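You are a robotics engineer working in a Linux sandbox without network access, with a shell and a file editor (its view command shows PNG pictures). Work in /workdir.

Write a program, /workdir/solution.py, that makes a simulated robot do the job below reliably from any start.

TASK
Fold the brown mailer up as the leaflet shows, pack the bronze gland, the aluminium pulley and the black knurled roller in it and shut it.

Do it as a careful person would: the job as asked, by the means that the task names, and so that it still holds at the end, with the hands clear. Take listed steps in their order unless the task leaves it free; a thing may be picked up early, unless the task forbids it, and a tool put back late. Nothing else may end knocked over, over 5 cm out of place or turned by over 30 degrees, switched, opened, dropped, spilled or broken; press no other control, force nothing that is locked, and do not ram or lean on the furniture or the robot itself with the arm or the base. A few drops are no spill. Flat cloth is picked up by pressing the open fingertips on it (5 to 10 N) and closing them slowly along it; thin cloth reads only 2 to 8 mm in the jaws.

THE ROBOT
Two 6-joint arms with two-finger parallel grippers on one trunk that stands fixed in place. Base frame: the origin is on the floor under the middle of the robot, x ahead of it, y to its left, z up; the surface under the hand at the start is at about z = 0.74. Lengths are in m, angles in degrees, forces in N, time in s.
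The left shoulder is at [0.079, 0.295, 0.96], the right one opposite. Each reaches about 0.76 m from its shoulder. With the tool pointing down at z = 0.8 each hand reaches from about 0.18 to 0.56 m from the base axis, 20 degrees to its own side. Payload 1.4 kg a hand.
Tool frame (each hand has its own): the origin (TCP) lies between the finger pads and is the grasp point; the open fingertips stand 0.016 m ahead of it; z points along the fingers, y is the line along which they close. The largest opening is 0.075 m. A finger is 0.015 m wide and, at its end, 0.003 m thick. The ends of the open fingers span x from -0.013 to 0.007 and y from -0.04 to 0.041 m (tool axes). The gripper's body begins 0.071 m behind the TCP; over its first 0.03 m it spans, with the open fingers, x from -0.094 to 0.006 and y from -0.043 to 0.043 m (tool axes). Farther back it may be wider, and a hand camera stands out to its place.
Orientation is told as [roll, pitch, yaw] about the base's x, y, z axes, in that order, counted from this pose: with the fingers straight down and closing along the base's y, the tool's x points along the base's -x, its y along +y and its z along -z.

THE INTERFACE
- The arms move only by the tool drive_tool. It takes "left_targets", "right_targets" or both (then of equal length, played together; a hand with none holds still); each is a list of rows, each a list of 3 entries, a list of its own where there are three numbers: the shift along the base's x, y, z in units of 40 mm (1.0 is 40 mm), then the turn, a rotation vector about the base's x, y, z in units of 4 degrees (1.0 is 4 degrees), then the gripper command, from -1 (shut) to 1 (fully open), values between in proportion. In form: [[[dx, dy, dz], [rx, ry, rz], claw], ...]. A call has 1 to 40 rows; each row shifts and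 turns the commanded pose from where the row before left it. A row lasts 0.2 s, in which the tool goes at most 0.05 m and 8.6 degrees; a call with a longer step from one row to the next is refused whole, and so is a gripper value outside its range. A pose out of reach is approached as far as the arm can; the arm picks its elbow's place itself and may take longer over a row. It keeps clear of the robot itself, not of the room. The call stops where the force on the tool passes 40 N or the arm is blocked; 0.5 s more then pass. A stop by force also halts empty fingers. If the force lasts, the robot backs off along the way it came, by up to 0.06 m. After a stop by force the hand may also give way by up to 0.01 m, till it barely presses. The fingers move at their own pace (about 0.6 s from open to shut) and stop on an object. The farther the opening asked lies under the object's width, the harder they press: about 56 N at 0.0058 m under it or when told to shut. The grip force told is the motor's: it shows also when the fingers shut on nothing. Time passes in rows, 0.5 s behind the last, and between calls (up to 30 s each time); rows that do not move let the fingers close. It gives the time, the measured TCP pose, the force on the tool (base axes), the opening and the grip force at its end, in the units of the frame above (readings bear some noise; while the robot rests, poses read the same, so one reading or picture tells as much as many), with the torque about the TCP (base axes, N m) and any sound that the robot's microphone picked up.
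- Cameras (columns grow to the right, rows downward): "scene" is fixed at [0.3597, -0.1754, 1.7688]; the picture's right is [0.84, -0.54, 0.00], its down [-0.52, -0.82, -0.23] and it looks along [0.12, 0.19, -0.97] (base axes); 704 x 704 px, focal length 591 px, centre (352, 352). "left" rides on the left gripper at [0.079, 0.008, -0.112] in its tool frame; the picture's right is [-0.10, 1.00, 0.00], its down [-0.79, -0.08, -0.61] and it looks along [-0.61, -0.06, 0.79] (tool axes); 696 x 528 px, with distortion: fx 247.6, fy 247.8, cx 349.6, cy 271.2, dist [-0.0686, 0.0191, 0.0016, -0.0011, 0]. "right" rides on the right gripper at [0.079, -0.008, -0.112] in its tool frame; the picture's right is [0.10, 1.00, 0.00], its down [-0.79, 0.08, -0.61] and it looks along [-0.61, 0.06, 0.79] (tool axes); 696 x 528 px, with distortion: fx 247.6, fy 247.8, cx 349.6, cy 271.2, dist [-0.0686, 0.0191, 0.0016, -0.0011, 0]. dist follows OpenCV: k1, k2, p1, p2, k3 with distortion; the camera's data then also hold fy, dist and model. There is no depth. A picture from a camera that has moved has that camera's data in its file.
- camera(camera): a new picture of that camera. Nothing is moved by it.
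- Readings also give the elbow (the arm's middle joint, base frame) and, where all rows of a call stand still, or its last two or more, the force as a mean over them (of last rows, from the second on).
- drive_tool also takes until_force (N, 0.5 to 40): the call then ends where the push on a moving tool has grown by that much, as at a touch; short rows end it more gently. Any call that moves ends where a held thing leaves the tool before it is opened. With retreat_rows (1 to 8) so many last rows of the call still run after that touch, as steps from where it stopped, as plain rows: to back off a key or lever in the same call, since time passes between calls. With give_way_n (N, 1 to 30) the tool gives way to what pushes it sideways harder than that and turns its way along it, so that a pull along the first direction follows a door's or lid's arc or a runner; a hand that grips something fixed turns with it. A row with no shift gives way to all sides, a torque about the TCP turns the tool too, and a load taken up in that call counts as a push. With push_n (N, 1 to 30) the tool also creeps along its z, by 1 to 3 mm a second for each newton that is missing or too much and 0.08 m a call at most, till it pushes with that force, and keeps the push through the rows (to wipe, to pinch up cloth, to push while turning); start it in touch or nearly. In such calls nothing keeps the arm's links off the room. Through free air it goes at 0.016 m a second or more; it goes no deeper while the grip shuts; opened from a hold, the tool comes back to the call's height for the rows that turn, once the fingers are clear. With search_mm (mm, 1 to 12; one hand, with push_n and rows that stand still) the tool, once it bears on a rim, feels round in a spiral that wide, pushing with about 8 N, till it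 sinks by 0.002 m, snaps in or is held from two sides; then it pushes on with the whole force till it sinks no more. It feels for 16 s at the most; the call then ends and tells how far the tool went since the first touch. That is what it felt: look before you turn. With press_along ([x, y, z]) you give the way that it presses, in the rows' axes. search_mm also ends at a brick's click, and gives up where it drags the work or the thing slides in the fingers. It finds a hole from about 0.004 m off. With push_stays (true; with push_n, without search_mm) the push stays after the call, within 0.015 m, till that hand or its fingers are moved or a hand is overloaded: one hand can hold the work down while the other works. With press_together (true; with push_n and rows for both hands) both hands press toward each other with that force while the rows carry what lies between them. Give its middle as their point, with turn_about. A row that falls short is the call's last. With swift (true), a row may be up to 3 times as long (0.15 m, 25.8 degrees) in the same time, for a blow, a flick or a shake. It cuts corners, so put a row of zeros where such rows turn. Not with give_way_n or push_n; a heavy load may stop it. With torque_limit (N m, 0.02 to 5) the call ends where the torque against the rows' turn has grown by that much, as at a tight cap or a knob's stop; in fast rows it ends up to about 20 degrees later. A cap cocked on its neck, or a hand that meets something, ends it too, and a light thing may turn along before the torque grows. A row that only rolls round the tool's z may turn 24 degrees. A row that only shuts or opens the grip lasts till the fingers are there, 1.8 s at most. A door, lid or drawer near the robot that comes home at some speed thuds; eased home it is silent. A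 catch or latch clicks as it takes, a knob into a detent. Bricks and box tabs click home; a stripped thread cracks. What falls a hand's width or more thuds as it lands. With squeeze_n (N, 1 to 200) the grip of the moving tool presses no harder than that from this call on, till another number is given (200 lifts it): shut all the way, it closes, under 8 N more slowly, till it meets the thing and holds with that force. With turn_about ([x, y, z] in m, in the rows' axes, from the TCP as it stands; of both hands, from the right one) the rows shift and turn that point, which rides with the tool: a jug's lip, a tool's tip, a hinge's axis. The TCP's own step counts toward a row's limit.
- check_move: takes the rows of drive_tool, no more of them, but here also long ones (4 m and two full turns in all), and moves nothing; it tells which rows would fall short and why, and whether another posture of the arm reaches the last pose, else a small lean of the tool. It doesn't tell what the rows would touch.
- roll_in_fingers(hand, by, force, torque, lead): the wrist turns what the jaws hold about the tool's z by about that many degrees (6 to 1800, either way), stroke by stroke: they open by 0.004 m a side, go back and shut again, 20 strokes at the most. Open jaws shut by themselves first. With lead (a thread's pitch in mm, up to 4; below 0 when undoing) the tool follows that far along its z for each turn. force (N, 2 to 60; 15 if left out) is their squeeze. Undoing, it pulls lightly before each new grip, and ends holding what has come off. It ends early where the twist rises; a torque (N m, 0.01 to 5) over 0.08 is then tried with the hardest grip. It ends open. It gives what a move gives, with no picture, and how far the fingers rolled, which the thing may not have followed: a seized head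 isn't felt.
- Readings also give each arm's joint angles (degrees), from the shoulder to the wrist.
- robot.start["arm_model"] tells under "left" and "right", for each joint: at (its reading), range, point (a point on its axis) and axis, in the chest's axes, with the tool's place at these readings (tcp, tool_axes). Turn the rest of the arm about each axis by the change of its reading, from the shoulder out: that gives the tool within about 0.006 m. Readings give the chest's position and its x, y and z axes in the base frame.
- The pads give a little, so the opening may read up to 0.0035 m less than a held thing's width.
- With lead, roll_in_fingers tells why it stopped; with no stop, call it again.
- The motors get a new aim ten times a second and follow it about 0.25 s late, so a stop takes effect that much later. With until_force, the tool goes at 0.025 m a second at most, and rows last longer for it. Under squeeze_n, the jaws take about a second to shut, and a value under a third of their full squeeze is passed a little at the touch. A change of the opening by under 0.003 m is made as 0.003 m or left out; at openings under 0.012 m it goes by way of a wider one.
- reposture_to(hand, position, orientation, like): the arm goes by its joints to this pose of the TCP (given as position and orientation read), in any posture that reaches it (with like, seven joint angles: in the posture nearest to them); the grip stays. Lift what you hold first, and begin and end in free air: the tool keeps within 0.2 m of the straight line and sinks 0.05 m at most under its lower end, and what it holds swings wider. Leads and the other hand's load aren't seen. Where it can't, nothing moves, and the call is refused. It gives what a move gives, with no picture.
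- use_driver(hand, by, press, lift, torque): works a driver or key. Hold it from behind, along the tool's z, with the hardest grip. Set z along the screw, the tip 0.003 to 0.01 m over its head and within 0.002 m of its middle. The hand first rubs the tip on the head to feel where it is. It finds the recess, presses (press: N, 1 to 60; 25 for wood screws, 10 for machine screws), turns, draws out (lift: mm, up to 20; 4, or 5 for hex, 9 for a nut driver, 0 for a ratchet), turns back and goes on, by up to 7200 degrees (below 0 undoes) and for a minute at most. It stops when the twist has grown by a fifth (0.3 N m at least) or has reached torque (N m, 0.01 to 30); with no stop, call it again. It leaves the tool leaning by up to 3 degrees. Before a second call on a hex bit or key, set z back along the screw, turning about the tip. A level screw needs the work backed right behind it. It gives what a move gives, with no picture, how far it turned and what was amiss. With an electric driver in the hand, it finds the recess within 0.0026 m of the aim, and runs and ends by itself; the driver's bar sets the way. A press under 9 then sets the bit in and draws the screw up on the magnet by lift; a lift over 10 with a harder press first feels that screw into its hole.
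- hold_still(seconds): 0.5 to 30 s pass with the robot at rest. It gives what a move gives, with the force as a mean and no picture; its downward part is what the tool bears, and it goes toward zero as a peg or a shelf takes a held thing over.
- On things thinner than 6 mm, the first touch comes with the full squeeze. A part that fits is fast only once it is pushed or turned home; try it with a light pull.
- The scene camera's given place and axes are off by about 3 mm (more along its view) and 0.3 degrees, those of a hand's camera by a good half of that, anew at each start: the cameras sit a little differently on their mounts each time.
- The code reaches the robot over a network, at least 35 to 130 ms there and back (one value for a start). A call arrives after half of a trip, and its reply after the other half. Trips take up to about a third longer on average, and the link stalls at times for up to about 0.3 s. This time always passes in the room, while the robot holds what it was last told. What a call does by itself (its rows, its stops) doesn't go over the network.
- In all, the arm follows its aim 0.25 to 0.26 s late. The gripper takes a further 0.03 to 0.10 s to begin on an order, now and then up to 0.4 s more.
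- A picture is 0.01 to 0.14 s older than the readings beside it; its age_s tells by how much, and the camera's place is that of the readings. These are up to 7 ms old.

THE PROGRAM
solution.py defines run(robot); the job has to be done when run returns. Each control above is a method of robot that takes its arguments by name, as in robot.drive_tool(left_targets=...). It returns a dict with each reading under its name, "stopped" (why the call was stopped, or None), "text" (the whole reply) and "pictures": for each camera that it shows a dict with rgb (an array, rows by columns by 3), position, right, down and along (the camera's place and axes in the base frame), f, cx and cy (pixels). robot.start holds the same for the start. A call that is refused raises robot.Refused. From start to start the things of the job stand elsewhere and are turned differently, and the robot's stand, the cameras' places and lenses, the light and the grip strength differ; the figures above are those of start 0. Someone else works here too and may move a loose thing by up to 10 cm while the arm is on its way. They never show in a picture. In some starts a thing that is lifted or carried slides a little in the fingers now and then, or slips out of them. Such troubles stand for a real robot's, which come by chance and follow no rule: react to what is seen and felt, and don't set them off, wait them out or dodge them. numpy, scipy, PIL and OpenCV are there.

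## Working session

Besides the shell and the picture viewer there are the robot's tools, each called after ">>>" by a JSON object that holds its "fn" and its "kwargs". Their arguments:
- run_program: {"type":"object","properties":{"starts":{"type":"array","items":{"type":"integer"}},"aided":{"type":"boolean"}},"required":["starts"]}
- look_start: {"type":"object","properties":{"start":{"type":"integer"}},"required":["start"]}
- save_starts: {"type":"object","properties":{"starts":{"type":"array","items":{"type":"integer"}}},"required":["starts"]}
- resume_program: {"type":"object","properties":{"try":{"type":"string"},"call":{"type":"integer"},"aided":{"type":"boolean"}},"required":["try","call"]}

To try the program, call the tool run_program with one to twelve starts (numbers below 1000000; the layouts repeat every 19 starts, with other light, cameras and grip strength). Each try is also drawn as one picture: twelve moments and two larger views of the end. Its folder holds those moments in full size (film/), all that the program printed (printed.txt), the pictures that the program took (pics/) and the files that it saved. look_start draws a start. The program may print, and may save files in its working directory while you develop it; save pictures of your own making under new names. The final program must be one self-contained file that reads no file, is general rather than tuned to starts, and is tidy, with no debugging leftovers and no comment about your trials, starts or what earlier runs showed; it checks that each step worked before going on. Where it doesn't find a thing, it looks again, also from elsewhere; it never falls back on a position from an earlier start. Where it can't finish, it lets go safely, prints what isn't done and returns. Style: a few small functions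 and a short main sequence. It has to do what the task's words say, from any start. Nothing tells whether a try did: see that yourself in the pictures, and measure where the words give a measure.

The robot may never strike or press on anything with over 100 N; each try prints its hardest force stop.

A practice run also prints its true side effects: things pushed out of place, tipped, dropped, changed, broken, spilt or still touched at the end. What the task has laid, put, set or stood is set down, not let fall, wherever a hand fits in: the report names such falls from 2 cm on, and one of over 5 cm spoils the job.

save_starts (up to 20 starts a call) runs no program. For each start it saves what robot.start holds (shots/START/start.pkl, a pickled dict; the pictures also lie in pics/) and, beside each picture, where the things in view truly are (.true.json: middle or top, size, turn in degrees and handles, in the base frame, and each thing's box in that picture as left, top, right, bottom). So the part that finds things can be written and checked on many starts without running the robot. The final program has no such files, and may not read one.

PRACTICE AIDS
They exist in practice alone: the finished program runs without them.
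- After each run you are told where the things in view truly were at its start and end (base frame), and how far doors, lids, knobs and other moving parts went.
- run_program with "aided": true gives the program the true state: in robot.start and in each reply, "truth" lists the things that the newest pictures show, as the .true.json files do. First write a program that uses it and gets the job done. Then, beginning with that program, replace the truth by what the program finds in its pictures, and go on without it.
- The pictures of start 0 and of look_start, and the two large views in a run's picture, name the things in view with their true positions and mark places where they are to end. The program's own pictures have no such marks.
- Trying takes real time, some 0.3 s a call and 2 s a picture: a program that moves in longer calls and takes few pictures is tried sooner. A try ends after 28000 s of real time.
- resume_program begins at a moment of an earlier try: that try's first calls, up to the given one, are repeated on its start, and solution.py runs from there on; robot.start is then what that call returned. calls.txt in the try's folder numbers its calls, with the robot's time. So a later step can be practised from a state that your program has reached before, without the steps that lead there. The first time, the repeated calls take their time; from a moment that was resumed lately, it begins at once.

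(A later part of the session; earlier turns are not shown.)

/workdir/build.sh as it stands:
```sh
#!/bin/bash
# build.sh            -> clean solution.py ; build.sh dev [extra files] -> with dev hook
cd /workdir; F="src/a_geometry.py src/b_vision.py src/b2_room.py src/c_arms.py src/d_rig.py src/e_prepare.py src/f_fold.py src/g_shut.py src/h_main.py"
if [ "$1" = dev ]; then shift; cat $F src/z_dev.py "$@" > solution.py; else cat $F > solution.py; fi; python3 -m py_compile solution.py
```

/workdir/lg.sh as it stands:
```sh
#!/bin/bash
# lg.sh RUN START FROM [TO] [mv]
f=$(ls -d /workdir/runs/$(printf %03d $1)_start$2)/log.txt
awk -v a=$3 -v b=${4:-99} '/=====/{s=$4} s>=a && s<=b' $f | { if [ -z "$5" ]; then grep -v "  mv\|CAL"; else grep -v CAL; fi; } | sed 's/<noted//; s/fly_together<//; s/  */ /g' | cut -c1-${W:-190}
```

```bash
cd /workdir && cat src/b_vision.py src/b2_room.py; W=170 ./lg.sh 97 21 15 15 mv | tail -28
```

```text
# ---------------------------------------------------------------- pictures

def blur(image, width):
    return cv2.GaussianBlur(image, (0, 0), width)


def sample(image, pixels):
    """The image's values at an array of pixels; zero outside of it."""
    flat = pixels.reshape(-1, pixels.shape[-2], 2).astype(np.float32)
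    return cv2.remap(image, flat, None, cv2.INTER_LINEAR).reshape(pixels.shape[:-1] + image.shape[2:])


def table_colour(picture):
    """The colour of the green table top in a picture that shows much of it."""
    pixels = blur(np.float32(picture["rgb"]), 2)[::4, ::4].reshape(-1, 3)
    pixels = pixels[pixels[:, 1] > 45]
    hue = pixels / pixels[:, 1:2]
    table = hue.sum(1) + hue[:, 0] < np.percentile(hue.sum(1) + hue[:, 0], 15)
    for _ in range(4):
        table = np.linalg.norm(hue - np.median(hue[table], 0), axis=1) < 0.05
    return np.median(hue[table], 0) * np.median(pixels[table, 1])


def camera_pose(picture):
    axes = Rotation.from_matrix(np.array([picture[key] for key in ("right", "down", "along")]).T).as_matrix()
    return pose(1000 * np.array(picture["position"]), axes)


class View:
    """A picture in units of the table's colour, its camera's pose and how unsure that is, and what may hide things."""

    def __init__(self, picture, table, camera, slack, hiding):
        self.given, self.pose, self.slack, self.hiding = camera, camera, np.repeat(slack, 3), np.array(hiding)
        self.reported = camera_pose(picture)
        self.focal = vec(picture["f"], picture.get("fy", picture["f"]))
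        self.centre = vec(picture["cx"], picture["cy"]) - 0.5
        self.lens = picture.get("dist", np.zeros(5))
        self.colour = np.float32(picture["rgb"] / table)
        red, green, blue = np.moveaxis(self.colour, 2, 0)
        self.shades = blur(np.dstack([(red + green) / 2, red - (green + 2 * blue) / 3]), 0.7)
        soft = blur(self.shades, 1.5)
        self.brown = np.clip((soft[..., 1] / (soft[..., 0] + 0.05) - 0.1) / 0.18, 0, 1)

    def project(self, points):
        local = place(np.linalg.inv(self.pose), points)
        x, y = (np.clip(local[..., i] / np.maximum(local[..., 2], 1), -2, 2) for i in (0, 1))
        k1, k2, p1, p2, _ = self.lens
        r = x * x + y * y
        gain = 1 + k1 * r + k2 * r * r
        bent = x * gain + 2 * p1 * x * y + p2 * (r + 2 * x * x), y * gain + p1 * (r + 2 * y * y) + 2 * p2 * x * y
        return np.stack(bent, -1) * self.focal + self.centre

    def shows(self, points):
        inside = (np.abs(self.project(points) - self.centre) < self.centre - 12).all(-1)
        return inside & ~meets(self.pose[:3, 3], points, self.hiding, 1).any(0)


# ---------------------------------------------------------------- matching the mailer's shape to pictures

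EDGE_BLOOM = 0.4
Edges = namedtuple("Edges", "panel point pull pixel normal width outer")


def visible_edges(view, mailer, chosen=True):
    """The panel edges that the view should show.

    For each: its panel, point, pixels moved per mm, pixel, outward normal in the picture, the width of the
    cut face behind it, and whether it is part of the mailer's silhouette.
    """
    poses, eye = panel_poses(mailer), view.pose[:3, 3]
    chosen = np.flatnonzero(np.ones(len(EDGE_PANEL), bool) & chosen)
    panel = EDGE_PANEL[chosen]
    axes, origin = poses[panel, :3, :3], poses[panel, :3, 3]
    middle, outward = (axes @ EDGE_POINT[chosen, :, None])[..., 0] + origin, (axes @ EDGE_OUTWARD[chosen, :, None])[..., 0]
    face = axes[..., 2] * np.sign(((eye - middle) * axes[..., 2]).sum(1, keepdims=True))
    point = middle + face * CARD / 2
    across = unit(np.cross(np.cross(face, outward), point - eye))
    across *= np.sign((across * outward).sum(1, keepdims=True))
    pixel = view.project(point)
    normal = unit(view.project(point + np.cross(face, outward)) - pixel)[:, ::-1] * [1, -1]
    scale = ((view.project(point + across) - pixel) * normal).sum(1)
    normal, scale = normal * np.sign(scale)[:, None], np.abs(scale)
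    width = np.maximum(-CARD * (face * across).sum(1), 0)
    solids = PANEL_SOLIDS @ np.linalg.inv(poses)
    others = np.arange(len(PANELS))[:, None] != panel
    hidden = (meets(eye, point, solids, 1 - 2.5 / np.linalg.norm(point - eye, axis=1)) & others).any(0)
    outer = ~(meets(eye, point + across * (width[:, None] + 3.5), solids, 9) & others).any(0)
    keep = view.shows(point) & ~hidden & (outer | ~EDGE_IS_CREASE[chosen]) & (scale > 0.1)
    return Edges(*(array[keep] for array in (panel, point, across * scale[:, None], pixel, normal, width * scale, outer)))


def edge_evidence(view, edges, offsets, span=1.0):
    """How much the picture looks like each edge, at some offsets along its normal."""
    def step(at):
        pixels = [edges.pixel[:, None] + (at + side * span)[..., None] * edges.normal[:, None] for side in (-1, 1)]
        inside, outside = (sample(view.shades, p) for p in pixels)
        light, brown = np.moveaxis((inside - outside) / (inside[..., :1] + outside[..., :1] + 0.3), 2, 0)
        return np.where(edges.outer[:, None], np.maximum(3 * brown + 0.3 * np.abs(light), 0), np.abs(light))

    at = offsets + np.zeros((len(edges.pixel), 1))
    return step(at) + 0.5 * step(at + edges.width[:, None])


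def agreement(views, mailer, chosen=True, leeway=2.0):
    """Edges found less edges missed, and the share found."""
    found = [np.zeros(0)]
    for view in views:
        edges = visible_edges(view, mailer, chosen)
        if len(edges.pixel):
            strength = edge_evidence(view, edges, np.arange(-leeway, leeway + 0.1), 1.5).max(1)
            on_card = sample(view.brown, edges.pixel - 2.5 * edges.normal)
            beside_card = sample(view.brown, edges.pixel + (edges.width[:, None] + 4) * edges.normal)
            found.append(np.clip(strength / 0.12, 0, 1) * (0.3 + 0.7 * on_card) * (1 - 0.5 * beside_card * edges.outer))
    found = np.concatenate(found)
    return (found - 0.4).sum(), found.sum() / (len(found) + 1)


def search_place(view, mailer, reach, yaws, grid=5.0):
    """The mailer moved to where its silhouette best fits the brown in the view."""
    brown, best = blur(view.brown, 2), (-np.inf, mailer)
    shifts = np.array([(x, y, 0) for x in np.arange(-reach, reach + 1, grid) for y in np.arange(-reach, reach + 1, grid)])
    for yaw in yaws:
        turned = {**mailer, "yaw": mailer["yaw"] + yaw}
        edges = visible_edges(view, turned, np.arange(len(EDGE_PANEL)) % 3 == 0)
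        point, across = edges.point[edges.outer], unit(edges.pull[edges.outer])
        if len(point):
            inside, outside = (sample(brown, view.project(point + side * 7 * across + shifts[:, None])) for side in (-1, 1))
            score = (inside - outside).sum(1)
            x, y, _ = shifts[score.argmax()]
            best = max(best, (score.max(), {**turned, "x": turned["x"] + x, "y": turned["y"] + y}), key=lambda b: b[0])
    return best[1]


def search_crease(views, mailer, name, spread):
    """The mailer with one crease at the angle that best fits the views."""
    chosen = CARRIES[EDGE_PANEL, CREASES.index(name)]
    step = 2.0 if name in ("back", "lid") else 3.0
    angles = np.arange(max(mailer[name] - 2.5 * spread, -90), min(mailer[name] + 2.5 * spread, 176), step)
    scores = [agreement(views, {**mailer, name: a}, chosen, 3)[0] - ((a - mailer[name]) / spread) ** 2 for a in angles]
    return {**mailer, name: angles[np.argmax(scores)]}


def mend(views, mailer, name):
    """The mailer with one crease sought over its whole range, if the views plainly contradict its angle."""
    chosen = CARRIES[EDGE_PANEL, CREASES.index(name)]
    if 0.05 < agreement(views, mailer, chosen)[1] < 0.6:
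        options = [mailer] + [{**mailer, name: angle} for angle in range(-44, 176, 4)]
        scores, shares = np.array([agreement(views, option, chosen, 3) for option in options]).T
        if scores.max() > scores[0] + 20 and shares[scores.argmax()] > 0.8:
            return options[scores.argmax()]
    return mailer


def edge_motion(view, mailer, edges):
    """How far each edge moves in the picture with each of the mailer's numbers, and with the camera."""
    poses = panel_poses(mailer)[1:]
    hinges = np.array([place(p, (*PANELS[name].hinge, 0)) for p, name in zip(poses, CREASES)])
    axes = np.array([p[:3, :2] @ PANELS[name].axis for p, name in zip(poses, CREASES)])
    moment = np.radians(np.cross(edges.point[:, None] - hinges, edges.pull[:, None]))
    yaw = np.radians(np.cross(edges.point - (mailer["x"], mailer["y"], 0), edges.pull))[:, 2]
    camera = np.c_[edges.pull, np.radians(np.cross(edges.point - view.pose[:3, 3], edges.pull))]
    return np.c_[edges.pull[:, :2], yaw, (moment * axes).sum(2) * CARRIES[edges.panel]], -camera


def refine(views, mailer, spreads, reaches, expected=None, chosen=True):
    """Fit the mailer and the views' poses to the nearest edges. Returns the mailer and the fit's information."""
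    names = list(mailer)
    prior = np.r_[[(expected or mailer)[name] for name in names], np.zeros(6 * len(views))]
    state = np.concatenate([list(mailer.values())] + [difference(view.given, view.pose) for view in views])
    belief = np.diag(np.concatenate([[spreads.get(name, 0.01) for name in names]] + [v.slack for v in views]) ** -2.0)
    for reach in reaches:
        slopes, misses = [np.zeros((0, len(state)))], [np.zeros(0)]
        for number, view in enumerate(views):
            edges = visible_edges(view, mailer, chosen)
            if len(edges.pixel):
                offsets = np.linspace(-reach, reach, 25)
                evidence = edge_evidence(view, edges, offsets, max(1, reach / 6))
                peak = (evidence * np.exp(-0.5 * (offsets / reach) ** 2)).argmax(1)
                before, top, after = (evidence[np.arange(len(peak)), np.clip(peak + i, 0, 24)] for i in (-1, 0, 1))
                miss = offsets[peak] + reach / 24 * np.clip((before - after) / np.minimum(before - 2 * top + after, -1e-9), -1, 1)
                miss -= EDGE_BLOOM * edges.outer
                slope = np.zeros((len(peak), len(state)))
                own = len(names) + 6 * number
                slope[:, :len(names)], slope[:, own:own + 6] = edge_motion(view, mailer, edges)
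                good = (top > 0.06) & (peak > 0) & (peak < 24)
                slopes.append(slope[good])
                misses.append(miss[good])
        slope, miss, change, scale = np.vstack(slopes), np.concatenate(misses), 0 * state, max(reach / 4, 0.7)
        for _ in range(6):
            weight = 1 / (scale ** 2 + (miss - slope @ change) ** 2) / 4
            information = slope.T @ (weight[:, None] * slope)
            change = np.linalg.solve(information + belief, slope.T @ (weight * miss) + belief @ (prior - state))
        state += change
        mailer = dict(zip(names, state))
        for view, correction in zip(views, state[len(names):].reshape(-1, 6)):
            view.pose = nudged(view.given, correction)
    return mailer, information


def fit_mailer(views, mailer, spreads):
    """The mailer as the views show it, starting from what is expected and how unsure each number is."""
    expected, unsure = mailer, [name for name in CREASES if spreads[name] > 4]
    sure = ~CARRIES[:, [CREASES.index(name) for name in unsure]].any(1)[EDGE_PANEL]
    if spreads["x"] > 5:
        mailer = search_place(views[0], mailer, 2.5 * spreads["x"], spreads["yaw"] * np.linspace(-2, 2, 9), 4)
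    mailer, _ = refine(views, mailer, spreads, (12, 6), expected, sure)
    for name in unsure:
        mailer = search_crease(views, mailer, name, spreads[name])
    mailer, _ = refine(views, mailer, spreads, (8, 5, 3, 2.5), expected)
    for name in (name for name in CREASES if spreads[name] > 1):
        mended = mend(views, mailer, name)
        if mended is not mailer:
            expected = {**expected, name: mended[name]}
            mailer, _ = refine(views, mended, spreads, (6, 4, 2.5), expected)
    return mailer


# ---------------------------------------------------------------- the parts and the free room

Part = namedtuple("Part", "name radius rim_height is_brown")
PARTS = [Part("bronze gland", 27, 7, True), Part("aluminium pulley", 25, 17, False), Part("black knurled roller", 21, 17, False)]
COLUMN_RADIUS = 125.0
COMPASS = np.array([turn("z", angle)[:, 0] for angle in range(0, 360, 12)])


def grid(xs, ys, height=0.0):
    return np.stack([*np.meshgrid(xs, ys, indexing="ij"), np.full((len(xs), len(ys)), TABLE_Z + height)], -1)


def grid_around(centre, reach, spacing, height=0.0):
    steps = np.arange(-reach, reach + 0.01, spacing)
    return grid(centre[0] + steps, centre[1] + steps, height).reshape(-1, 3)


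def part_scores(view, part, feet, span):
    """How much the picture looks like a part standing at each of some places."""
    far_side = (feet - view.pose[:3, 3]) @ COMPASS.T > 0
    rim = feet[:, None] + part.radius * COMPASS + far_side[..., None] * up(part.rim_height)
    logs = np.log(blur(view.colour, 0.7) + 0.1)
    pixels = [view.project(rim + offset * COMPASS) for offset in (-span, span, 2.5 * span)]
    inside, outside, beyond = (sample(logs, p) for p in pixels)
    step, clutter = (np.linalg.norm(d + 2 * (d - d.mean(-1, keepdims=True)), axis=-1) for d in (inside - outside, outside - beyond))
    contrast = np.maximum(step - 0.5 * clutter, 0)
    brown = sample(view.brown, view.project(feet[:, None] + 0.8 * part.radius * COMPASS + up(part.rim_height))).mean(1)
    weakest = np.sort(contrast / (contrast + 0.15), axis=1)[:, :18]
    return weakest.mean(1) * (1 - 0.5 * np.abs(brown - part.is_brown))


def find_part(view, part, feet):
    """The place among some where the view shows a part best, and how well."""
    feet = feet[view.shows(feet + up(10))]
    if not len(feet):
        return None, 0.0
    rough = part_scores(view, part, feet, 4.0)
    near = np.vstack([grid_around(foot, 3, 1, foot[2] - TABLE_Z) for foot in feet[np.argsort(rough)[-12:]]])
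    scores = part_scores(view, part, near, 2.0)
    return near[scores.argmax()], scores.max()


def find_parts(views, feet, least=0.56):
    """Where the views show parts, among some places. Each place goes to the part that fits it best."""
    sightings = [(part, *find_part(view, part, feet)) for view in views for part in PARTS]
    found = {}
    for part, foot, score in sorted(sightings, key=lambda sighting: -sighting[2]):
        if score > least and part not in found and all(length(foot - other) > 30 for other in found.values()):
            found[part] = foot
    return found


class Room:
    """Where the table begins, and how far it is free of other things at each y."""

    def __init__(self, view, mailer, feet):
        xs, self.ys = np.arange(100, 900, 4.0), np.arange(-440, 441, 4.0)
        cells = grid(xs, self.ys)
        points = cells.reshape(-1, 3)
        red, green, blue = np.moveaxis(sample(blur(view.colour, 1.5), view.project(cells)), 2, 0)
        table = (2 * green > 0.965 * (red + blue)) & (red < 1.15 * blue)
        known = meets(view.pose[:3, 3], points, PANEL_SOLIDS @ np.linalg.inv(panel_poses(mailer)), 2).any(0)
        for foot in feet:
            known |= np.linalg.norm(points - foot, axis=1) < 40
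        shown = view.shows(points).reshape(table.shape)
        other = ndimage.binary_opening(shown & ~table & ~known.reshape(table.shape), np.ones((6, 6)))
        other[xs < 480], other[-1] = False, True
        self.limits = ndimage.minimum_filter1d(xs[other.argmax(0)], 9)
        table = ndimage.binary_opening(table & shown, np.ones((5, 9)))
        self.near_edge = xs[table.any(1).argmax()]

    def fitted(self, mailer):
        """The mailer moved along x till it is clear of the things at the back and of the robot's column."""
        x, y, z = outline(mailer).T
        behind = (interp(y, self.ys, self.limits) + 0.2 * (z - TABLE_Z) - x).min() - 18
        ahead = (np.sqrt(np.maximum(COLUMN_RADIUS ** 2 - y ** 2, 0)) - x)[np.abs(y) < COLUMN_RADIUS].max(initial=-np.inf)
        return {**mailer, "x": mailer["x"] + max(min(behind, 0), ahead)}
[453 t667] jaws l 61 -> 60.8 0.1 
[454 t669] mv fly l [-24. 19. 33.] e[0.9 4.2 3. ] 
[455 t671] mv fly l [-40. -50. 110.] e[ 3.4 11. 7.3] 
[456 t673] mv stand_by l [-235. -20. 160.] e[1.8 5.5 6.1] r [235. -20. 160.] e[-0.8 1.6 1.7] 
[460 t674] LOOK seen_inside<pack [404.2 -0.6 -90.7] [ 6.2 -2.6 0.3] sh0.94 F=89 B=90 Fl=18 lw=-6 rt=80(90) ri=99(90) 
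[460 t674] PARTS seen_inside<pack bronz [414.5 26.3] e[ 3.5 -2.7] 
[461 t679] mv fly l [-1. 10. 38.] e[ 2.5 6.7 11.3] 
[462 t680] mv fly l [-1. 10. 31.] e[0.7 6. 7.9] 
[463 t680] mv fly l [-1. 10. 31.] e[-1.5 0.5 -0.2] 
[464 t681] mv fly l [-1. 10. 31.] e[-1.7 0.8 0. ] 
[465 t682] mv fly l [-1. 10. 31.] e[0.3 0.8 0.7] 
[466 t684] mv fly l [-1. 10. 13.] e[1.7 2.5 4.1] 
[467 t686] mv move<shove l [-28. 10. 13.] e[9.2 5.8 3.7] F[-1. 0. 0.] a[ 1.8 -1.5 -0.1] 
[468 t688] mv fly l [-40. -50. 110.] e[ 0.9 0.4 -6. ] 
[469 t690] mv stand_by l [-235. -20. 160.] e[-0.9 -2.7 -5.4] r [235. -20. 160.] e[-0.7 0.4 0.3] 
[473 t692] LOOK seen_inside<pack [404.4 1.7 -90.7] [ 6.4 -2.3 0.3] sh0.93 F=89 B=90 Fl=18 lw=-7(-5) rt=80(90) ri=99(90) rw=-3(-1) 
[473 t692] PARTS seen_inside<pack bronz [414.8 37.5] e[ 3.8 -5.5] 
[474 t696] mv fly l [-10. 10. 38.] e[ 0.2 -2.2 -1.3] 
[475 t697] mv fly l [-10. 10. 31.] e[ 1.1 -0.3 -0.3] 
[476 t699] mv fly l [-10. 10. 13.] e[-0.6 1.2 1.1] 
[477 t701] mv move<shove l [-28. 10. 13.] e[-1.1 0.4 -3.9] F[-1. 0. 0.] a[-0.1 0.2 0.1] 
[478 t703] mv fly l [-40. -50. 110.] e[-1.3 0.3 -4.9] 
[479 t706] mv stand_by l [-235. -20. 160.] e[-0.8 -1.9 -3.8] r [235. -20. 160.] e[-0.6 1. 0.6] 
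[483 t707] LOOK seen_inside<pack [404.6 4.8 -90.8] [ 5.6 -3.2 0.2] sh0.92 F=88 B=90 Fl=18 lw=-7(-5) rt=80(90) ri=99(90) 
[483 t707] PARTS seen_inside<pack alumi [419.3 59.6] e[ -47.7 -379.4] 
[484 t710] mv stand_aside l [250. 430. 200.] e[-0.8 -0. -4.6] r [ 250. -430. 200.] e[1.9 2.4 0.9] 
[486 t711] PARTS seen_inside<pack alumi [418.4 60.6] e[ -48.6 -378.4] 
[487 t714] mv stand_by l [-235. -20. 160.] e[-3.3 -1.7 -1.9] r [235. -20. 160.] e[ 0.8 -0.9 0.4] 
```

```bash
cd /workdir && cp -r src src_bak_c15 && ./build.sh && wc solution.py && grep -n "truth\|open(\|pickle\|import os" solution.py; python3 -m pyflakes solution.py 2>&1 | head; cat inbox.py
```

```text
 1731 10044 81033 solution.py
550:    """One arm: its readings, what it was last told, and how its readings differ from the truth."""
python3.13: No module named pyflakes
"""inbox.py RUN: the parts in the box after packing, one tile a start (scene + left camera)"""
import sys
exec(open('/workdir/lk.py').read())
run=int(sys.argv[1]); tiles=[]
for d in sorted(glob.glob(f'/workdir/runs/{run:03d}_start*'), key=lambda d:int(d.split('start')[-1])):
    s=int(d.split('start')[-1]); r=f'{run:03d}_start{s}'
    try:
        st=states(r); n=st['states'][18][0]
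    except Exception as e: print(s,e); continue
    i=max(i for i,L in enumerate(st['looks']) if L['n']<=n)
    rig,L,views=views_of(r,i); m=L['mailer']
    v=views[0]; c=v.project(place(frame_of(m),[(0,0,20)]))[0]; sc=2.2
    M=np.array([[sc,0,160-sc*c[0]],[0,sc,160-sc*c[1]]]); im=cv2.warpAffine(v.rgb,M,(320,320),flags=cv2.INTER_CUBIC)
    cv2.putText(im,str(s),(3,15),0,0.5,(255,255,0)); tiles.append(im)
while len(tiles)%4: tiles.append(tiles[0]*0)
Image.fromarray(np.vstack([np.hstack(tiles[i:i+4]) for i in range(0,len(tiles),4)])).save('/workdir/v/a.png')
```

>>> {"fn": "run_program", "kwargs": {"starts": [100,101,102,103,104,105,106,107,108,109]}}

```text
start 100: the program ran to its end; ended at 853 s after 604 calls; force stops 0; side effects: none; picture: runs/100_start100/film.png
truly, at the start (base frame, m): brown mailer middle [0.394, 0.085, 0.741], turned -47.0 degrees; bronze gland middle [0.487, 0.342, 0.748], turned -77.0 degrees; brown mailer inside top [0.397, 0.087, 0.743], turned -47.0 degrees; aluminium pulley middle [0.339, 0.38, 0.748], turned 89.0 degrees; black knurled roller middle [0.581, -0.125, 0.748], turned 164.0 degrees; brown mailer front wall middle [0.331, 0.025, 0.741], turned to 0.0 degrees (shut 90.0, open 0.0); brown mailer left back ear middle [0.375, 0.23, 0.741], turned to 0.0 degrees (shut 90.0, open 0.0); brown mailer right front ear middle [0.413, -0.061, 0.741], turned to -0.0 degrees (shut 90.0, open 0.0); brown mailer left front ear middle [0.25, 0.112, 0.741], turned to -0.0 degrees (shut 90.0, open 0.0); brown mailer left lid wing middle [0.443, 0.284, 0.741], turned to 0.0 degrees (shut 90.0, open 0.0); brown mailer left wall top middle [0.279, 0.207, 0.741], turned to 0.0 degrees (shut 90.0, open 0.0);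 brown mailer left inner wall middle [0.254, 0.233, 0.741], turned to 0.0 degrees (shut 90.0, open 0.0); brown mailer left outer wall middle [0.304, 0.18, 0.741], turned to -0.0 degrees (shut 90.0, open 0.0); brown mailer back wall middle [0.458, 0.144, 0.741], turned to -0.0 degrees (shut 90.0, open 0.0); brown mailer right outer wall middle [0.484, -0.011, 0.741], turned to -0.0 degrees (shut 90.0, open 0.0); brown mailer lid middle [0.52, 0.203, 0.741], turned to -0.0 degrees (shut 90.0, open 0.0)
truly, at the end (base frame, m): brown mailer left wall top middle [0.414, 0.102, 0.808], turned to 80.3 degrees (shut 90.0, open 0.0); brown mailer right wall top middle [0.421, -0.088, 0.808], turned to 89.2 degrees (shut 90.0, open 0.0); brown mailer left outer wall middle [0.414, 0.105, 0.775], turned to 89.7 degrees (shut 90.0, open 0.0); brown mailer left inner wall middle [0.414, 0.098, 0.776], turned to 99.0 degrees (shut 90.0, open 0.0); brown mailer right outer wall middle [0.422, -0.092, 0.775], turned to 89.6 degrees (shut 90.0, open 0.0); brown mailer right inner wall middle [0.421, -0.085, 0.775], turned to 90.2 degrees (shut 90.0, open 0.0); brown mailer right lid wing middle [0.422, -0.075, 0.781], turned to 103.2 degrees (shut 90.0, open 0.0); brown mailer lid middle [0.418, 0.007, 0.805], turned to 91.4 degrees (shut 90.0, open 0.0); brown mailer front wall middle [0.363, 0.005, 0.774], turned to 89.2 degrees (shut 90.0, open 0.0); brown mailer tuck flap middle [0.366, 0.005, 0.773], turned to 88.2 degrees (shut 90.0, open 0.0); brown mailer back wall middle [0.471, 0.009, 0.775], turned to 91.1 degrees (shut 90.0, open 0.0); leaflet middle [0.749, 0.081, 0.873], turned -88.0 degrees
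truly, parts that move: brown mailer front wall turns from 90 (shut) to 0 (open) degrees: 0 at the start, 0 to 140.4 on the way, 89.2 at the end; brown mailer left back ear turns from 90 (shut) to 0 (open) degrees: 0 at the start, -71.2 to 172 on the way, 89.7 at the end; brown mailer right front ear turns from 90 (shut) to 0 (open) degrees: -0 at the start, -11.3 to 164 on the way, 89.5 at the end; brown mailer left front ear turns from 90 (shut) to 0 (open) degrees: -0 at the start, -11.3 to 166.1 on the way, 89.6 at the end; brown mailer left lid wing turns from 90 (shut) to 0 (open) degrees: 0 at the start, -0.1 to 172 on the way, 103.1 at the end; brown mailer left wall top turns from 90 (shut) to 0 (open) degrees: 0 at the start, 0 to 98.6 on the way, 80.3 at the end; brown mailer left inner wall turns from 90 (shut) to 0 (open) degrees: 0 at the start, 0 to 110.2 on the way, 99 at the end; brown mailer left outer wall turns from 90 (shut) to 0 (open) degrees: -0 at the start, -0 to 90.5 on the way, 89.7 at the end
The mailer is folded, packed and shut.

start 101: the program ran to its end; ended at 887 s after 628 calls; force stops 0; side effects: none; picture: runs/100_start101/film.png
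truly, at the start (base frame, m): brown mailer middle [0.525, 0.049, 0.741], turned 106.0 degrees; bronze gland middle [0.621, 0.323, 0.748], turned -28.0 degrees; brown mailer inside top [0.521, 0.048, 0.743], turned 106.0 degrees; aluminium pulley middle [0.325, 0.307, 0.748], turned -28.0 degrees; black knurled roller middle [0.372, -0.167, 0.748], turned 91.0 degrees; brown mailer tuck flap middle [0.281, -0.022, 0.741], turned to -0.0 degrees (shut 90.0, open 0.0); brown mailer lid middle [0.359, 0.001, 0.741], turned to -0.0 degrees (shut 90.0, open 0.0); brown mailer right back ear middle [0.409, 0.139, 0.741], turned to 0.0 degrees (shut 90.0, open 0.0); brown mailer right lid wing middle [0.328, 0.108, 0.741], turned to 0.0 degrees (shut 90.0, open 0.0); brown mailer left lid wing middle [0.39, -0.106, 0.741], turned to 0.0 degrees (shut 90.0, open 0.0); brown mailer right inner wall middle [0.468, 0.244, 0.741], turned to 0.0 degrees (shut 90.0, open 0.0); brown mailer right wall top middle [0.478, 0.21, 0.741], turned to 0.0 degrees (shut 90.0, open 0.0); brown mailer right outer wall middle [0.488, 0.175, 0.741], turned to -0.0 degrees (shut 90.0, open 0.0); brown mailer back wall middle [0.441, 0.025, 0.741], turned to -0.0 degrees (shut 90.0, open 0.0); brown mailer left back ear middle [0.476, -0.089, 0.741], turned to 0.0 degrees (shut 90.0, open 0.0); brown mailer right front ear middle [0.574, 0.187, 0.741], turned to -0.0 degrees (shut 90.0, open 0.0)
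truly, at the end (base frame, m): brown mailer left wall top middle [0.421, 0.099, 0.808], turned to 80.3 degrees (shut 90.0, open 0.0); brown mailer right wall top middle [0.425, -0.091, 0.808], turned to 89.3 degrees (shut 90.0, open 0.0); brown mailer left outer wall middle [0.421, 0.103, 0.775], turned to 89.7 degrees (shut 90.0, open 0.0); brown mailer left inner wall middle [0.422, 0.095, 0.776], turned to 99.0 degrees (shut 90.0, open 0.0); brown mailer left lid wing middle [0.422, 0.085, 0.783], turned to 104.5 degrees (shut 90.0, open 0.0); brown mailer right outer wall middle [0.425, -0.094, 0.775], turned to 89.6 degrees (shut 90.0, open 0.0); brown mailer right inner wall middle [0.425, -0.087, 0.775], turned to 90.0 degrees (shut 90.0, open 0.0); brown mailer right lid wing middle [0.425, -0.077, 0.783], turned to 103.3 degrees (shut 90.0, open 0.0); brown mailer lid middle [0.423, 0.004, 0.807], turned to 89.9 degrees (shut 90.0, open 0.0); brown mailer tuck flap middle [0.372, 0.003, 0.776], turned to 89.8 degrees (shut 90.0, open 0.0); brown mailer front wall middle [0.369, 0.003, 0.774], turned to 89.2 degrees (shut 90.0, open 0.0); brown mailer back wall middle [0.477, 0.005, 0.775], turned to 91.1 degrees (shut 90.0, open 0.0)
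truly, parts that move: brown mailer tuck flap turns from 90 (shut) to 0 (open) degrees: -0 at the start, -0 to 131.7 on the way, 89.8 at the end; brown mailer lid turns from 90 (shut) to 0 (open) degrees: -0 at the start, -5.4 to 89.9 on the way, 89.9 at the end; brown mailer right back ear turns from 90 (shut) to 0 (open) degrees: 0 at the start, -74.1 to 169.4 on the way, 89.5 at the end; brown mailer right lid wing turns from 90 (shut) to 0 (open) degrees: 0 at the start, 0 to 172 on the way, 103.3 at the end; brown mailer left lid wing turns from 90 (shut) to 0 (open) degrees: 0 at the start, -3.2 to 172 on the way, 104.5 at the end; brown mailer right inner wall turns from 90 (shut) to 0 (open) degrees: 0 at the start, 0 to 110.9 on the way, 90 at the end; brown mailer right wall top turns from 90 (shut) to 0 (open) degrees: 0 at the start, -0.3 to 98.7 on the way, 89.3 at the end; brown mailer right outer wall turns from 90 (shut) to 0 (open) degrees: -0 at the start, -0 to 90.6 on the way, 89.6 at the end
The mailer is folded, packed and shut.

start 102: the program ran to its end; ended at 866 s after 600 calls; force stops 0; side effects: none; picture: runs/100_start102/film.png
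truly, at the start (base frame, m): brown mailer middle [0.269, -0.01, 0.741], turned -84.0 degrees; bronze gland middle [0.514, 0.248, 0.748], turned -40.0 degrees; brown mailer inside top [0.273, -0.009, 0.743], turned -84.0 degrees; aluminium pulley middle [0.585, 0.15, 0.748], turned -85.0 degrees; black knurled roller middle [0.381, -0.418, 0.748], turned -176.0 degrees; brown mailer right outer wall middle [0.282, -0.141, 0.741], turned to -0.0 degrees (shut 90.0, open 0.0); brown mailer right back ear middle [0.366, -0.12, 0.741], turned to 0.0 degrees (shut 90.0, open 0.0); brown mailer right wall top middle [0.285, -0.177, 0.741], turned to 0.0 degrees (shut 90.0, open 0.0); brown mailer right inner wall middle [0.289, -0.212, 0.741], turned to 0.0 degrees (shut 90.0, open 0.0); brown mailer right front ear middle [0.195, -0.136, 0.741], turned to -0.0 degrees (shut 90.0, open 0.0); brown mailer back wall middle [0.356, -0.001, 0.741], turned to -0.0 degrees (shut 90.0, open 0.0); brown mailer right lid wing middle [0.451, -0.104, 0.741], turned to 0.0 degrees (shut 90.0, open 0.0); brown mailer front wall middle [0.183, -0.018, 0.741], turned to -0.0 degrees (shut 90.0, open 0.0); brown mailer lid middle [0.441, 0.007, 0.741], turned to -0.0 degrees (shut 90.0, open 0.0); brown mailer left back ear middle [0.342, 0.117, 0.741], turned to 0.0 degrees (shut 90.0, open 0.0); brown mailer left outer wall middle [0.256, 0.121, 0.741], turned to -0.0 degrees (shut 90.0, open 0.0)
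truly, at the end (base frame, m): brown mailer middle [0.41, 0.012, 0.741], turned -90.0 degrees; brown mailer left wall top middle [0.409, 0.107, 0.808], turned to 80.5 degrees (shut 90.0, open 0.0); brown mailer left outer wall middle [0.409, 0.11, 0.775], turned to 89.7 degrees (shut 90.0, open 0.0); brown mailer right wall top middle [0.41, -0.083, 0.808], turned to 89.6 degrees (shut 90.0, open 0.0); brown mailer left inner wall middle [0.409, 0.103, 0.776], turned to 98.8 degrees (shut 90.0, open 0.0); brown mailer left lid wing middle [0.41, 0.092, 0.783], turned to 105.5 degrees (shut 90.0, open 0.0); brown mailer right outer wall middle [0.41, -0.087, 0.775], turned to 89.6 degrees (shut 90.0, open 0.0); brown mailer right inner wall middle [0.41, -0.08, 0.775], turned to 89.8 degrees (shut 90.0, open 0.0); brown mailer right lid wing middle [0.411, -0.07, 0.782], turned to 103.3 degrees (shut 90.0, open 0.0); brown mailer lid middle [0.41, 0.012, 0.806], turned to 90.3 degrees (shut 90.0, open 0.0); brown mailer tuck flap middle [0.358, 0.012, 0.775], turned to 89.3 degrees (shut 90.0, open 0.0); brown mailer front wall middle [0.355, 0.012, 0.774], turned to 89.3 degrees (shut 90.0, open 0.0); brown mailer back wall middle [0.463, 0.012, 0.775], turned to 91.1 degrees (shut 90.0, open 0.0); leaflet middle [0.767, -0.132, 0.873], turned -99.0 degrees
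truly, parts that move: brown mailer right outer wall turns from 90 (shut) to 0 (open) degrees: -0 at the start, -0 to 90.5 on the way, 89.6 at the end; brown mailer right back ear turns from 90 (shut) to 0 (open) degrees: 0 at the start, -69.9 to 168.8 on the way, 89.5 at the end; brown mailer right wall top turns from 90 (shut) to 0 (open) degrees: 0 at the start, -0.3 to 98.6 on the way, 89.6 at the end; brown mailer right inner wall turns from 90 (shut) to 0 (open) degrees: 0 at the start, 0 to 110.3 on the way, 89.8 at the end; brown mailer right front ear turns from 90 (shut) to 0 (open) degrees: -0 at the start, -6.3 to 161 on the way, 89.5 at the end; brown mailer back wall turns from 90 (shut) to 0 (open) degrees: -0 at the start, -0 to 159.9 on the way, 91.1 at the end; brown mailer right lid wing turns from 90 (shut) to 0 (open) degrees: 0 at the start, 0 to 172 on the way, 103.3 at the end; brown mailer front wall turns from 90 (shut) to 0 (open) degrees: -0 at the start, -0 to 138 on the way, 89.3 at the end
The mailer is folded, packed and shut.

start 103: the program ran to its end; ended at 880 s after 604 calls; force stops 0; side effects: none; picture: runs/100_start103/film.png
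truly, at the start (base frame, m): brown mailer middle [0.358, -0.08, 0.741], turned -30.0 degrees; bronze gland middle [0.319, 0.351, 0.748], turned -176.0 degrees; brown mailer inside top [0.36, -0.076, 0.743], turned -30.0 degrees; aluminium pulley middle [0.505, 0.363, 0.748], turned -73.0 degrees; black knurled roller middle [0.428, -0.306, 0.748], turned 133.0 degrees; brown mailer left lid wing middle [0.348, 0.125, 0.741], turned to 0.0 degrees (shut 90.0, open 0.0); brown mailer left back ear middle [0.298, 0.054, 0.741], turned to 0.0 degrees (shut 90.0, open 0.0); brown mailer tuck flap middle [0.485, 0.141, 0.741], turned to -0.0 degrees (shut 90.0, open 0.0); brown mailer lid middle [0.444, 0.07, 0.741], turned to -0.0 degrees (shut 90.0, open 0.0); brown mailer left front ear middle [0.212, -0.094, 0.741], turned to -0.0 degrees (shut 90.0, open 0.0); brown mailer left outer wall middle [0.244, -0.014, 0.741], turned to -0.0 degrees (shut 90.0, open 0.0); brown mailer left wall top middle [0.213, 0.004, 0.741], turned to -0.0 degrees (shut 90.0, open 0.0); brown mailer front wall middle [0.315, -0.155, 0.741], turned to 0.0 degrees (shut 90.0, open 0.0); brown mailer left inner wall middle [0.182, 0.022, 0.741], turned to -0.0 degrees (shut 90.0, open 0.0); brown mailer back wall middle [0.402, -0.004, 0.741], turned to -0.0 degrees (shut 90.0, open 0.0); brown mailer right front ear middle [0.418, -0.213, 0.741], turned to -0.0 degrees (shut 90.0, open 0.0)
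truly, at the end (base frame, m): brown mailer middle [0.395, -0.003, 0.741], turned -89.0 degrees; brown mailer right wall top middle [0.397, -0.098, 0.808], turned to 89.3 degrees (shut 90.0, open 0.0); brown mailer left wall top middle [0.394, 0.093, 0.808], turned to 80.3 degrees (shut 90.0, open 0.0); brown mailer right outer wall middle [0.397, -0.101, 0.775], turned to 89.6 degrees (shut 90.0, open 0.0); brown mailer left outer wall middle [0.394, 0.096, 0.775], turned to 89.7 degrees (shut 90.0, open 0.0); brown mailer right inner wall middle [0.397, -0.094, 0.775], turned to 90.0 degrees (shut 90.0, open 0.0); brown mailer left inner wall middle [0.394, 0.089, 0.776], turned to 99.0 degrees (shut 90.0, open 0.0); brown mailer right lid wing middle [0.398, -0.084, 0.781], turned to 103.3 degrees (shut 90.0, open 0.0); brown mailer lid middle [0.396, -0.003, 0.805], turned to 91.4 degrees (shut 90.0, open 0.0); brown mailer front wall middle [0.341, -0.003, 0.774], turned to 89.2 degrees (shut 90.0, open 0.0); brown mailer tuck flap middle [0.344, -0.003, 0.773], turned to 88.2 degrees (shut 90.0, open 0.0); brown mailer back wall middle [0.449, -0.002, 0.775], turned to 91.1 degrees (shut 90.0, open 0.0); leaflet middle [0.774, 0.066, 0.873], turned -78.0 degrees
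truly, parts that move: brown mailer left lid wing turns from 90 (shut) to 0 (open) degrees: 0 at the start, -3.5 to 172 on the way, 103.2 at the end; brown mailer left back ear turns from 90 (shut) to 0 (open) degrees: 0 at the start, -45 to 170.3 on the way, 89.6 at the end; brown mailer tuck flap turns from 90 (shut) to 0 (open) degrees: -0 at the start, -0 to 126.5 on the way, 88.2 at the end; brown mailer lid turns from 90 (shut) to 0 (open) degrees: -0 at the start, -1.5 to 91.4 on the way, 91.4 at the end; brown mailer left front ear turns from 90 (shut) to 0 (open) degrees: -0 at the start, -12.3 to 165.2 on the way, 89.5 at the end; brown mailer left outer wall turns from 90 (shut) to 0 (open) degrees: -0 at the start, -0 to 90.6 on the way, 89.7 at the end; brown mailer left wall top turns from 90 (shut) to 0 (open) degrees: -0 at the start, -0.1 to 98.2 on the way, 80.3 at the end; brown mailer front wall turns from 90 (shut) to 0 (open) degrees: 0 at the start, 0 to 140.9 on the way, 89.2 at the end
The mailer is folded, packed and shut.

start 104: the program ran to its end; ended at 941 s after 631 calls; force stops 0; side effects: none; picture: runs/100_start104/film.png
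truly, at the start (base frame, m): brown mailer middle [0.425, -0.101, 0.741], turned -96.0 degrees; bronze gland middle [0.473, 0.302, 0.748], turned -169.0 degrees; brown mailer inside top [0.429, -0.102, 0.743], turned -96.0 degrees; aluminium pulley middle [0.536, 0.18, 0.748], turned 22.0 degrees; black knurled roller middle [0.561, -0.396, 0.748], turned 10.0 degrees; brown mailer right front ear middle [0.328, -0.211, 0.741], turned to -0.0 degrees (shut 90.0, open 0.0); brown mailer right outer wall middle [0.412, -0.232, 0.741], turned to -0.0 degrees (shut 90.0, open 0.0); brown mailer front wall middle [0.338, -0.093, 0.741], turned to 0.0 degrees (shut 90.0, open 0.0); brown mailer right wall top middle [0.409, -0.268, 0.741], turned to 0.0 degrees (shut 90.0, open 0.0); brown mailer right inner wall middle [0.405, -0.304, 0.741], turned to 0.0 degrees (shut 90.0, open 0.0); brown mailer right back ear middle [0.499, -0.228, 0.741], turned to 0.0 degrees (shut 90.0, open 0.0); brown mailer back wall middle [0.511, -0.11, 0.741], turned to -0.0 degrees (shut 90.0, open 0.0); brown mailer left front ear middle [0.351, 0.025, 0.741], turned to -0.0 degrees (shut 90.0, open 0.0); brown mailer left outer wall middle [0.437, 0.03, 0.741], turned to -0.0 degrees (shut 90.0, open 0.0); brown mailer right lid wing middle [0.586, -0.229, 0.741], turned to 0.0 degrees (shut 90.0, open 0.0); brown mailer lid middle [0.596, -0.118, 0.741], turned to -0.0 degrees (shut 90.0, open 0.0)
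truly, at the end (base frame, m): brown mailer left wall top middle [0.406, 0.096, 0.808], turned to 80.7 degrees (shut 90.0, open 0.0); brown mailer right wall top middle [0.409, -0.095, 0.808], turned to 90.2 degrees (shut 90.0, open 0.0); brown mailer left outer wall middle [0.406, 0.099, 0.775], turned to 89.7 degrees (shut 90.0, open 0.0); brown mailer left inner wall middle [0.406, 0.092, 0.776], turned to 98.6 degrees (shut 90.0, open 0.0); brown mailer left lid wing middle [0.407, 0.082, 0.783], turned to 103.2 degrees (shut 90.0, open 0.0); brown mailer right outer wall middle [0.409, -0.098, 0.775], turned to 89.6 degrees (shut 90.0, open 0.0); brown mailer right inner wall middle [0.409, -0.091, 0.775], turned to 89.1 degrees (shut 90.0, open 0.0); brown mailer right lid wing middle [0.41, -0.081, 0.783], turned to 103.3 degrees (shut 90.0, open 0.0); brown mailer lid middle [0.408, 0.001, 0.806], turned to 90.0 degrees (shut 90.0, open 0.0); brown mailer tuck flap middle [0.356, 0.0, 0.776], turned to 89.6 degrees (shut 90.0, open 0.0); brown mailer front wall middle [0.353, 0.0, 0.774], turned to 89.3 degrees (shut 90.0, open 0.0); brown mailer back wall middle [0.461, 0.002, 0.775], turned to 91.1 degrees (shut 90.0, open 0.0)
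truly, parts that move: brown mailer right front ear turns from 90 (shut) to 0 (open) degrees: -0 at the start, -10.6 to 162.2 on the way, 89.5 at the end; brown mailer right outer wall turns from 90 (shut) to 0 (open) degrees: -0 at the start, -0 to 90.5 on the way, 89.6 at the end; brown mailer front wall turns from 90 (shut) to 0 (open) degrees: 0 at the start, 0 to 140.1 on the way, 89.3 at the end; brown mailer right wall top turns from 90 (shut) to 0 (open) degrees: 0 at the start, -0.3 to 98.9 on the way, 90.2 at the end; brown mailer right inner wall turns from 90 (shut) to 0 (open) degrees: 0 at the start, 0 to 111.4 on the way, 89.1 at the end; brown mailer right back ear turns from 90 (shut) to 0 (open) degrees: 0 at the start, -73.7 to 164.5 on the way, 89.5 at the end; brown mailer back wall turns from 90 (shut) to 0 (open) degrees: -0 at the start, -0 to 161 on the way, 91.1 at the end; brown mailer left front ear turns from 90 (shut) to 0 (open) degrees: -0 at the start, -10.6 to 162.2 on the way, 89.5 at the end
The mailer is folded, packed and shut.

start 105: the program ran to its end; ended at 868 s after 612 calls; force stops 0; side effects: none; picture: runs/100_start105/film.png
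truly, at the start (base frame, m): brown mailer middle [0.371, 0.036, 0.741], turned -101.0 degrees; bronze gland middle [0.337, 0.265, 0.748], turned -47.0 degrees; brown mailer inside top [0.375, 0.036, 0.743], turned -101.0 degrees; aluminium pulley middle [0.535, 0.243, 0.748], turned -148.0 degrees; black knurled roller middle [0.556, -0.235, 0.748], turned 101.0 degrees; brown mailer right outer wall middle [0.346, -0.093, 0.741], turned to -0.0 degrees (shut 90.0, open 0.0); brown mailer right wall top middle [0.339, -0.128, 0.741], turned to 0.0 degrees (shut 90.0, open 0.0); brown mailer left inner wall middle [0.411, 0.236, 0.741], turned to 0.0 degrees (shut 90.0, open 0.0); brown mailer right inner wall middle [0.332, -0.163, 0.741], turned to 0.0 degrees (shut 90.0, open 0.0); brown mailer right front ear middle [0.265, -0.064, 0.741], turned to -0.0 degrees (shut 90.0, open 0.0); brown mailer left wall top middle [0.404, 0.201, 0.741], turned to 0.0 degrees (shut 90.0, open 0.0); brown mailer left outer wall middle [0.397, 0.166, 0.741], turned to -0.0 degrees (shut 90.0, open 0.0); brown mailer right back ear middle [0.433, -0.097, 0.741], turned to 0.0 degrees (shut 90.0, open 0.0); brown mailer left front ear middle [0.31, 0.17, 0.741], turned to -0.0 degrees (shut 90.0, open 0.0); brown mailer front wall middle [0.286, 0.053, 0.741], turned to 0.0 degrees (shut 90.0, open 0.0); brown mailer left back ear middle [0.478, 0.137, 0.741], turned to 0.0 degrees (shut 90.0, open 0.0)
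truly, at the end (base frame, m): brown mailer middle [0.419, 0.007, 0.741], turned -90.0 degrees; brown mailer left wall top middle [0.418, 0.102, 0.808], turned to 80.3 degrees (shut 90.0, open 0.0); brown mailer right wall top middle [0.419, -0.088, 0.808], turned to 89.6 degrees (shut 90.0, open 0.0); brown mailer left outer wall middle [0.418, 0.105, 0.775], turned to 89.7 degrees (shut 90.0, open 0.0); brown mailer left inner wall middle [0.418, 0.098, 0.776], turned to 99.0 degrees (shut 90.0, open 0.0); brown mailer right outer wall middle [0.419, -0.092, 0.775], turned to 89.6 degrees (shut 90.0, open 0.0); brown mailer right inner wall middle [0.419, -0.084, 0.775], turned to 89.8 degrees (shut 90.0, open 0.0); brown mailer right lid wing middle [0.42, -0.074, 0.781], turned to 103.3 degrees (shut 90.0, open 0.0); brown mailer lid middle [0.419, 0.007, 0.805], turned to 91.4 degrees (shut 90.0, open 0.0); brown mailer front wall middle [0.364, 0.007, 0.774], turned to 89.2 degrees (shut 90.0, open 0.0); brown mailer tuck flap middle [0.367, 0.007, 0.773], turned to 88.2 degrees (shut 90.0, open 0.0); brown mailer back wall middle [0.472, 0.007, 0.775], turned to 91.2 degrees (shut 90.0, open 0.0)
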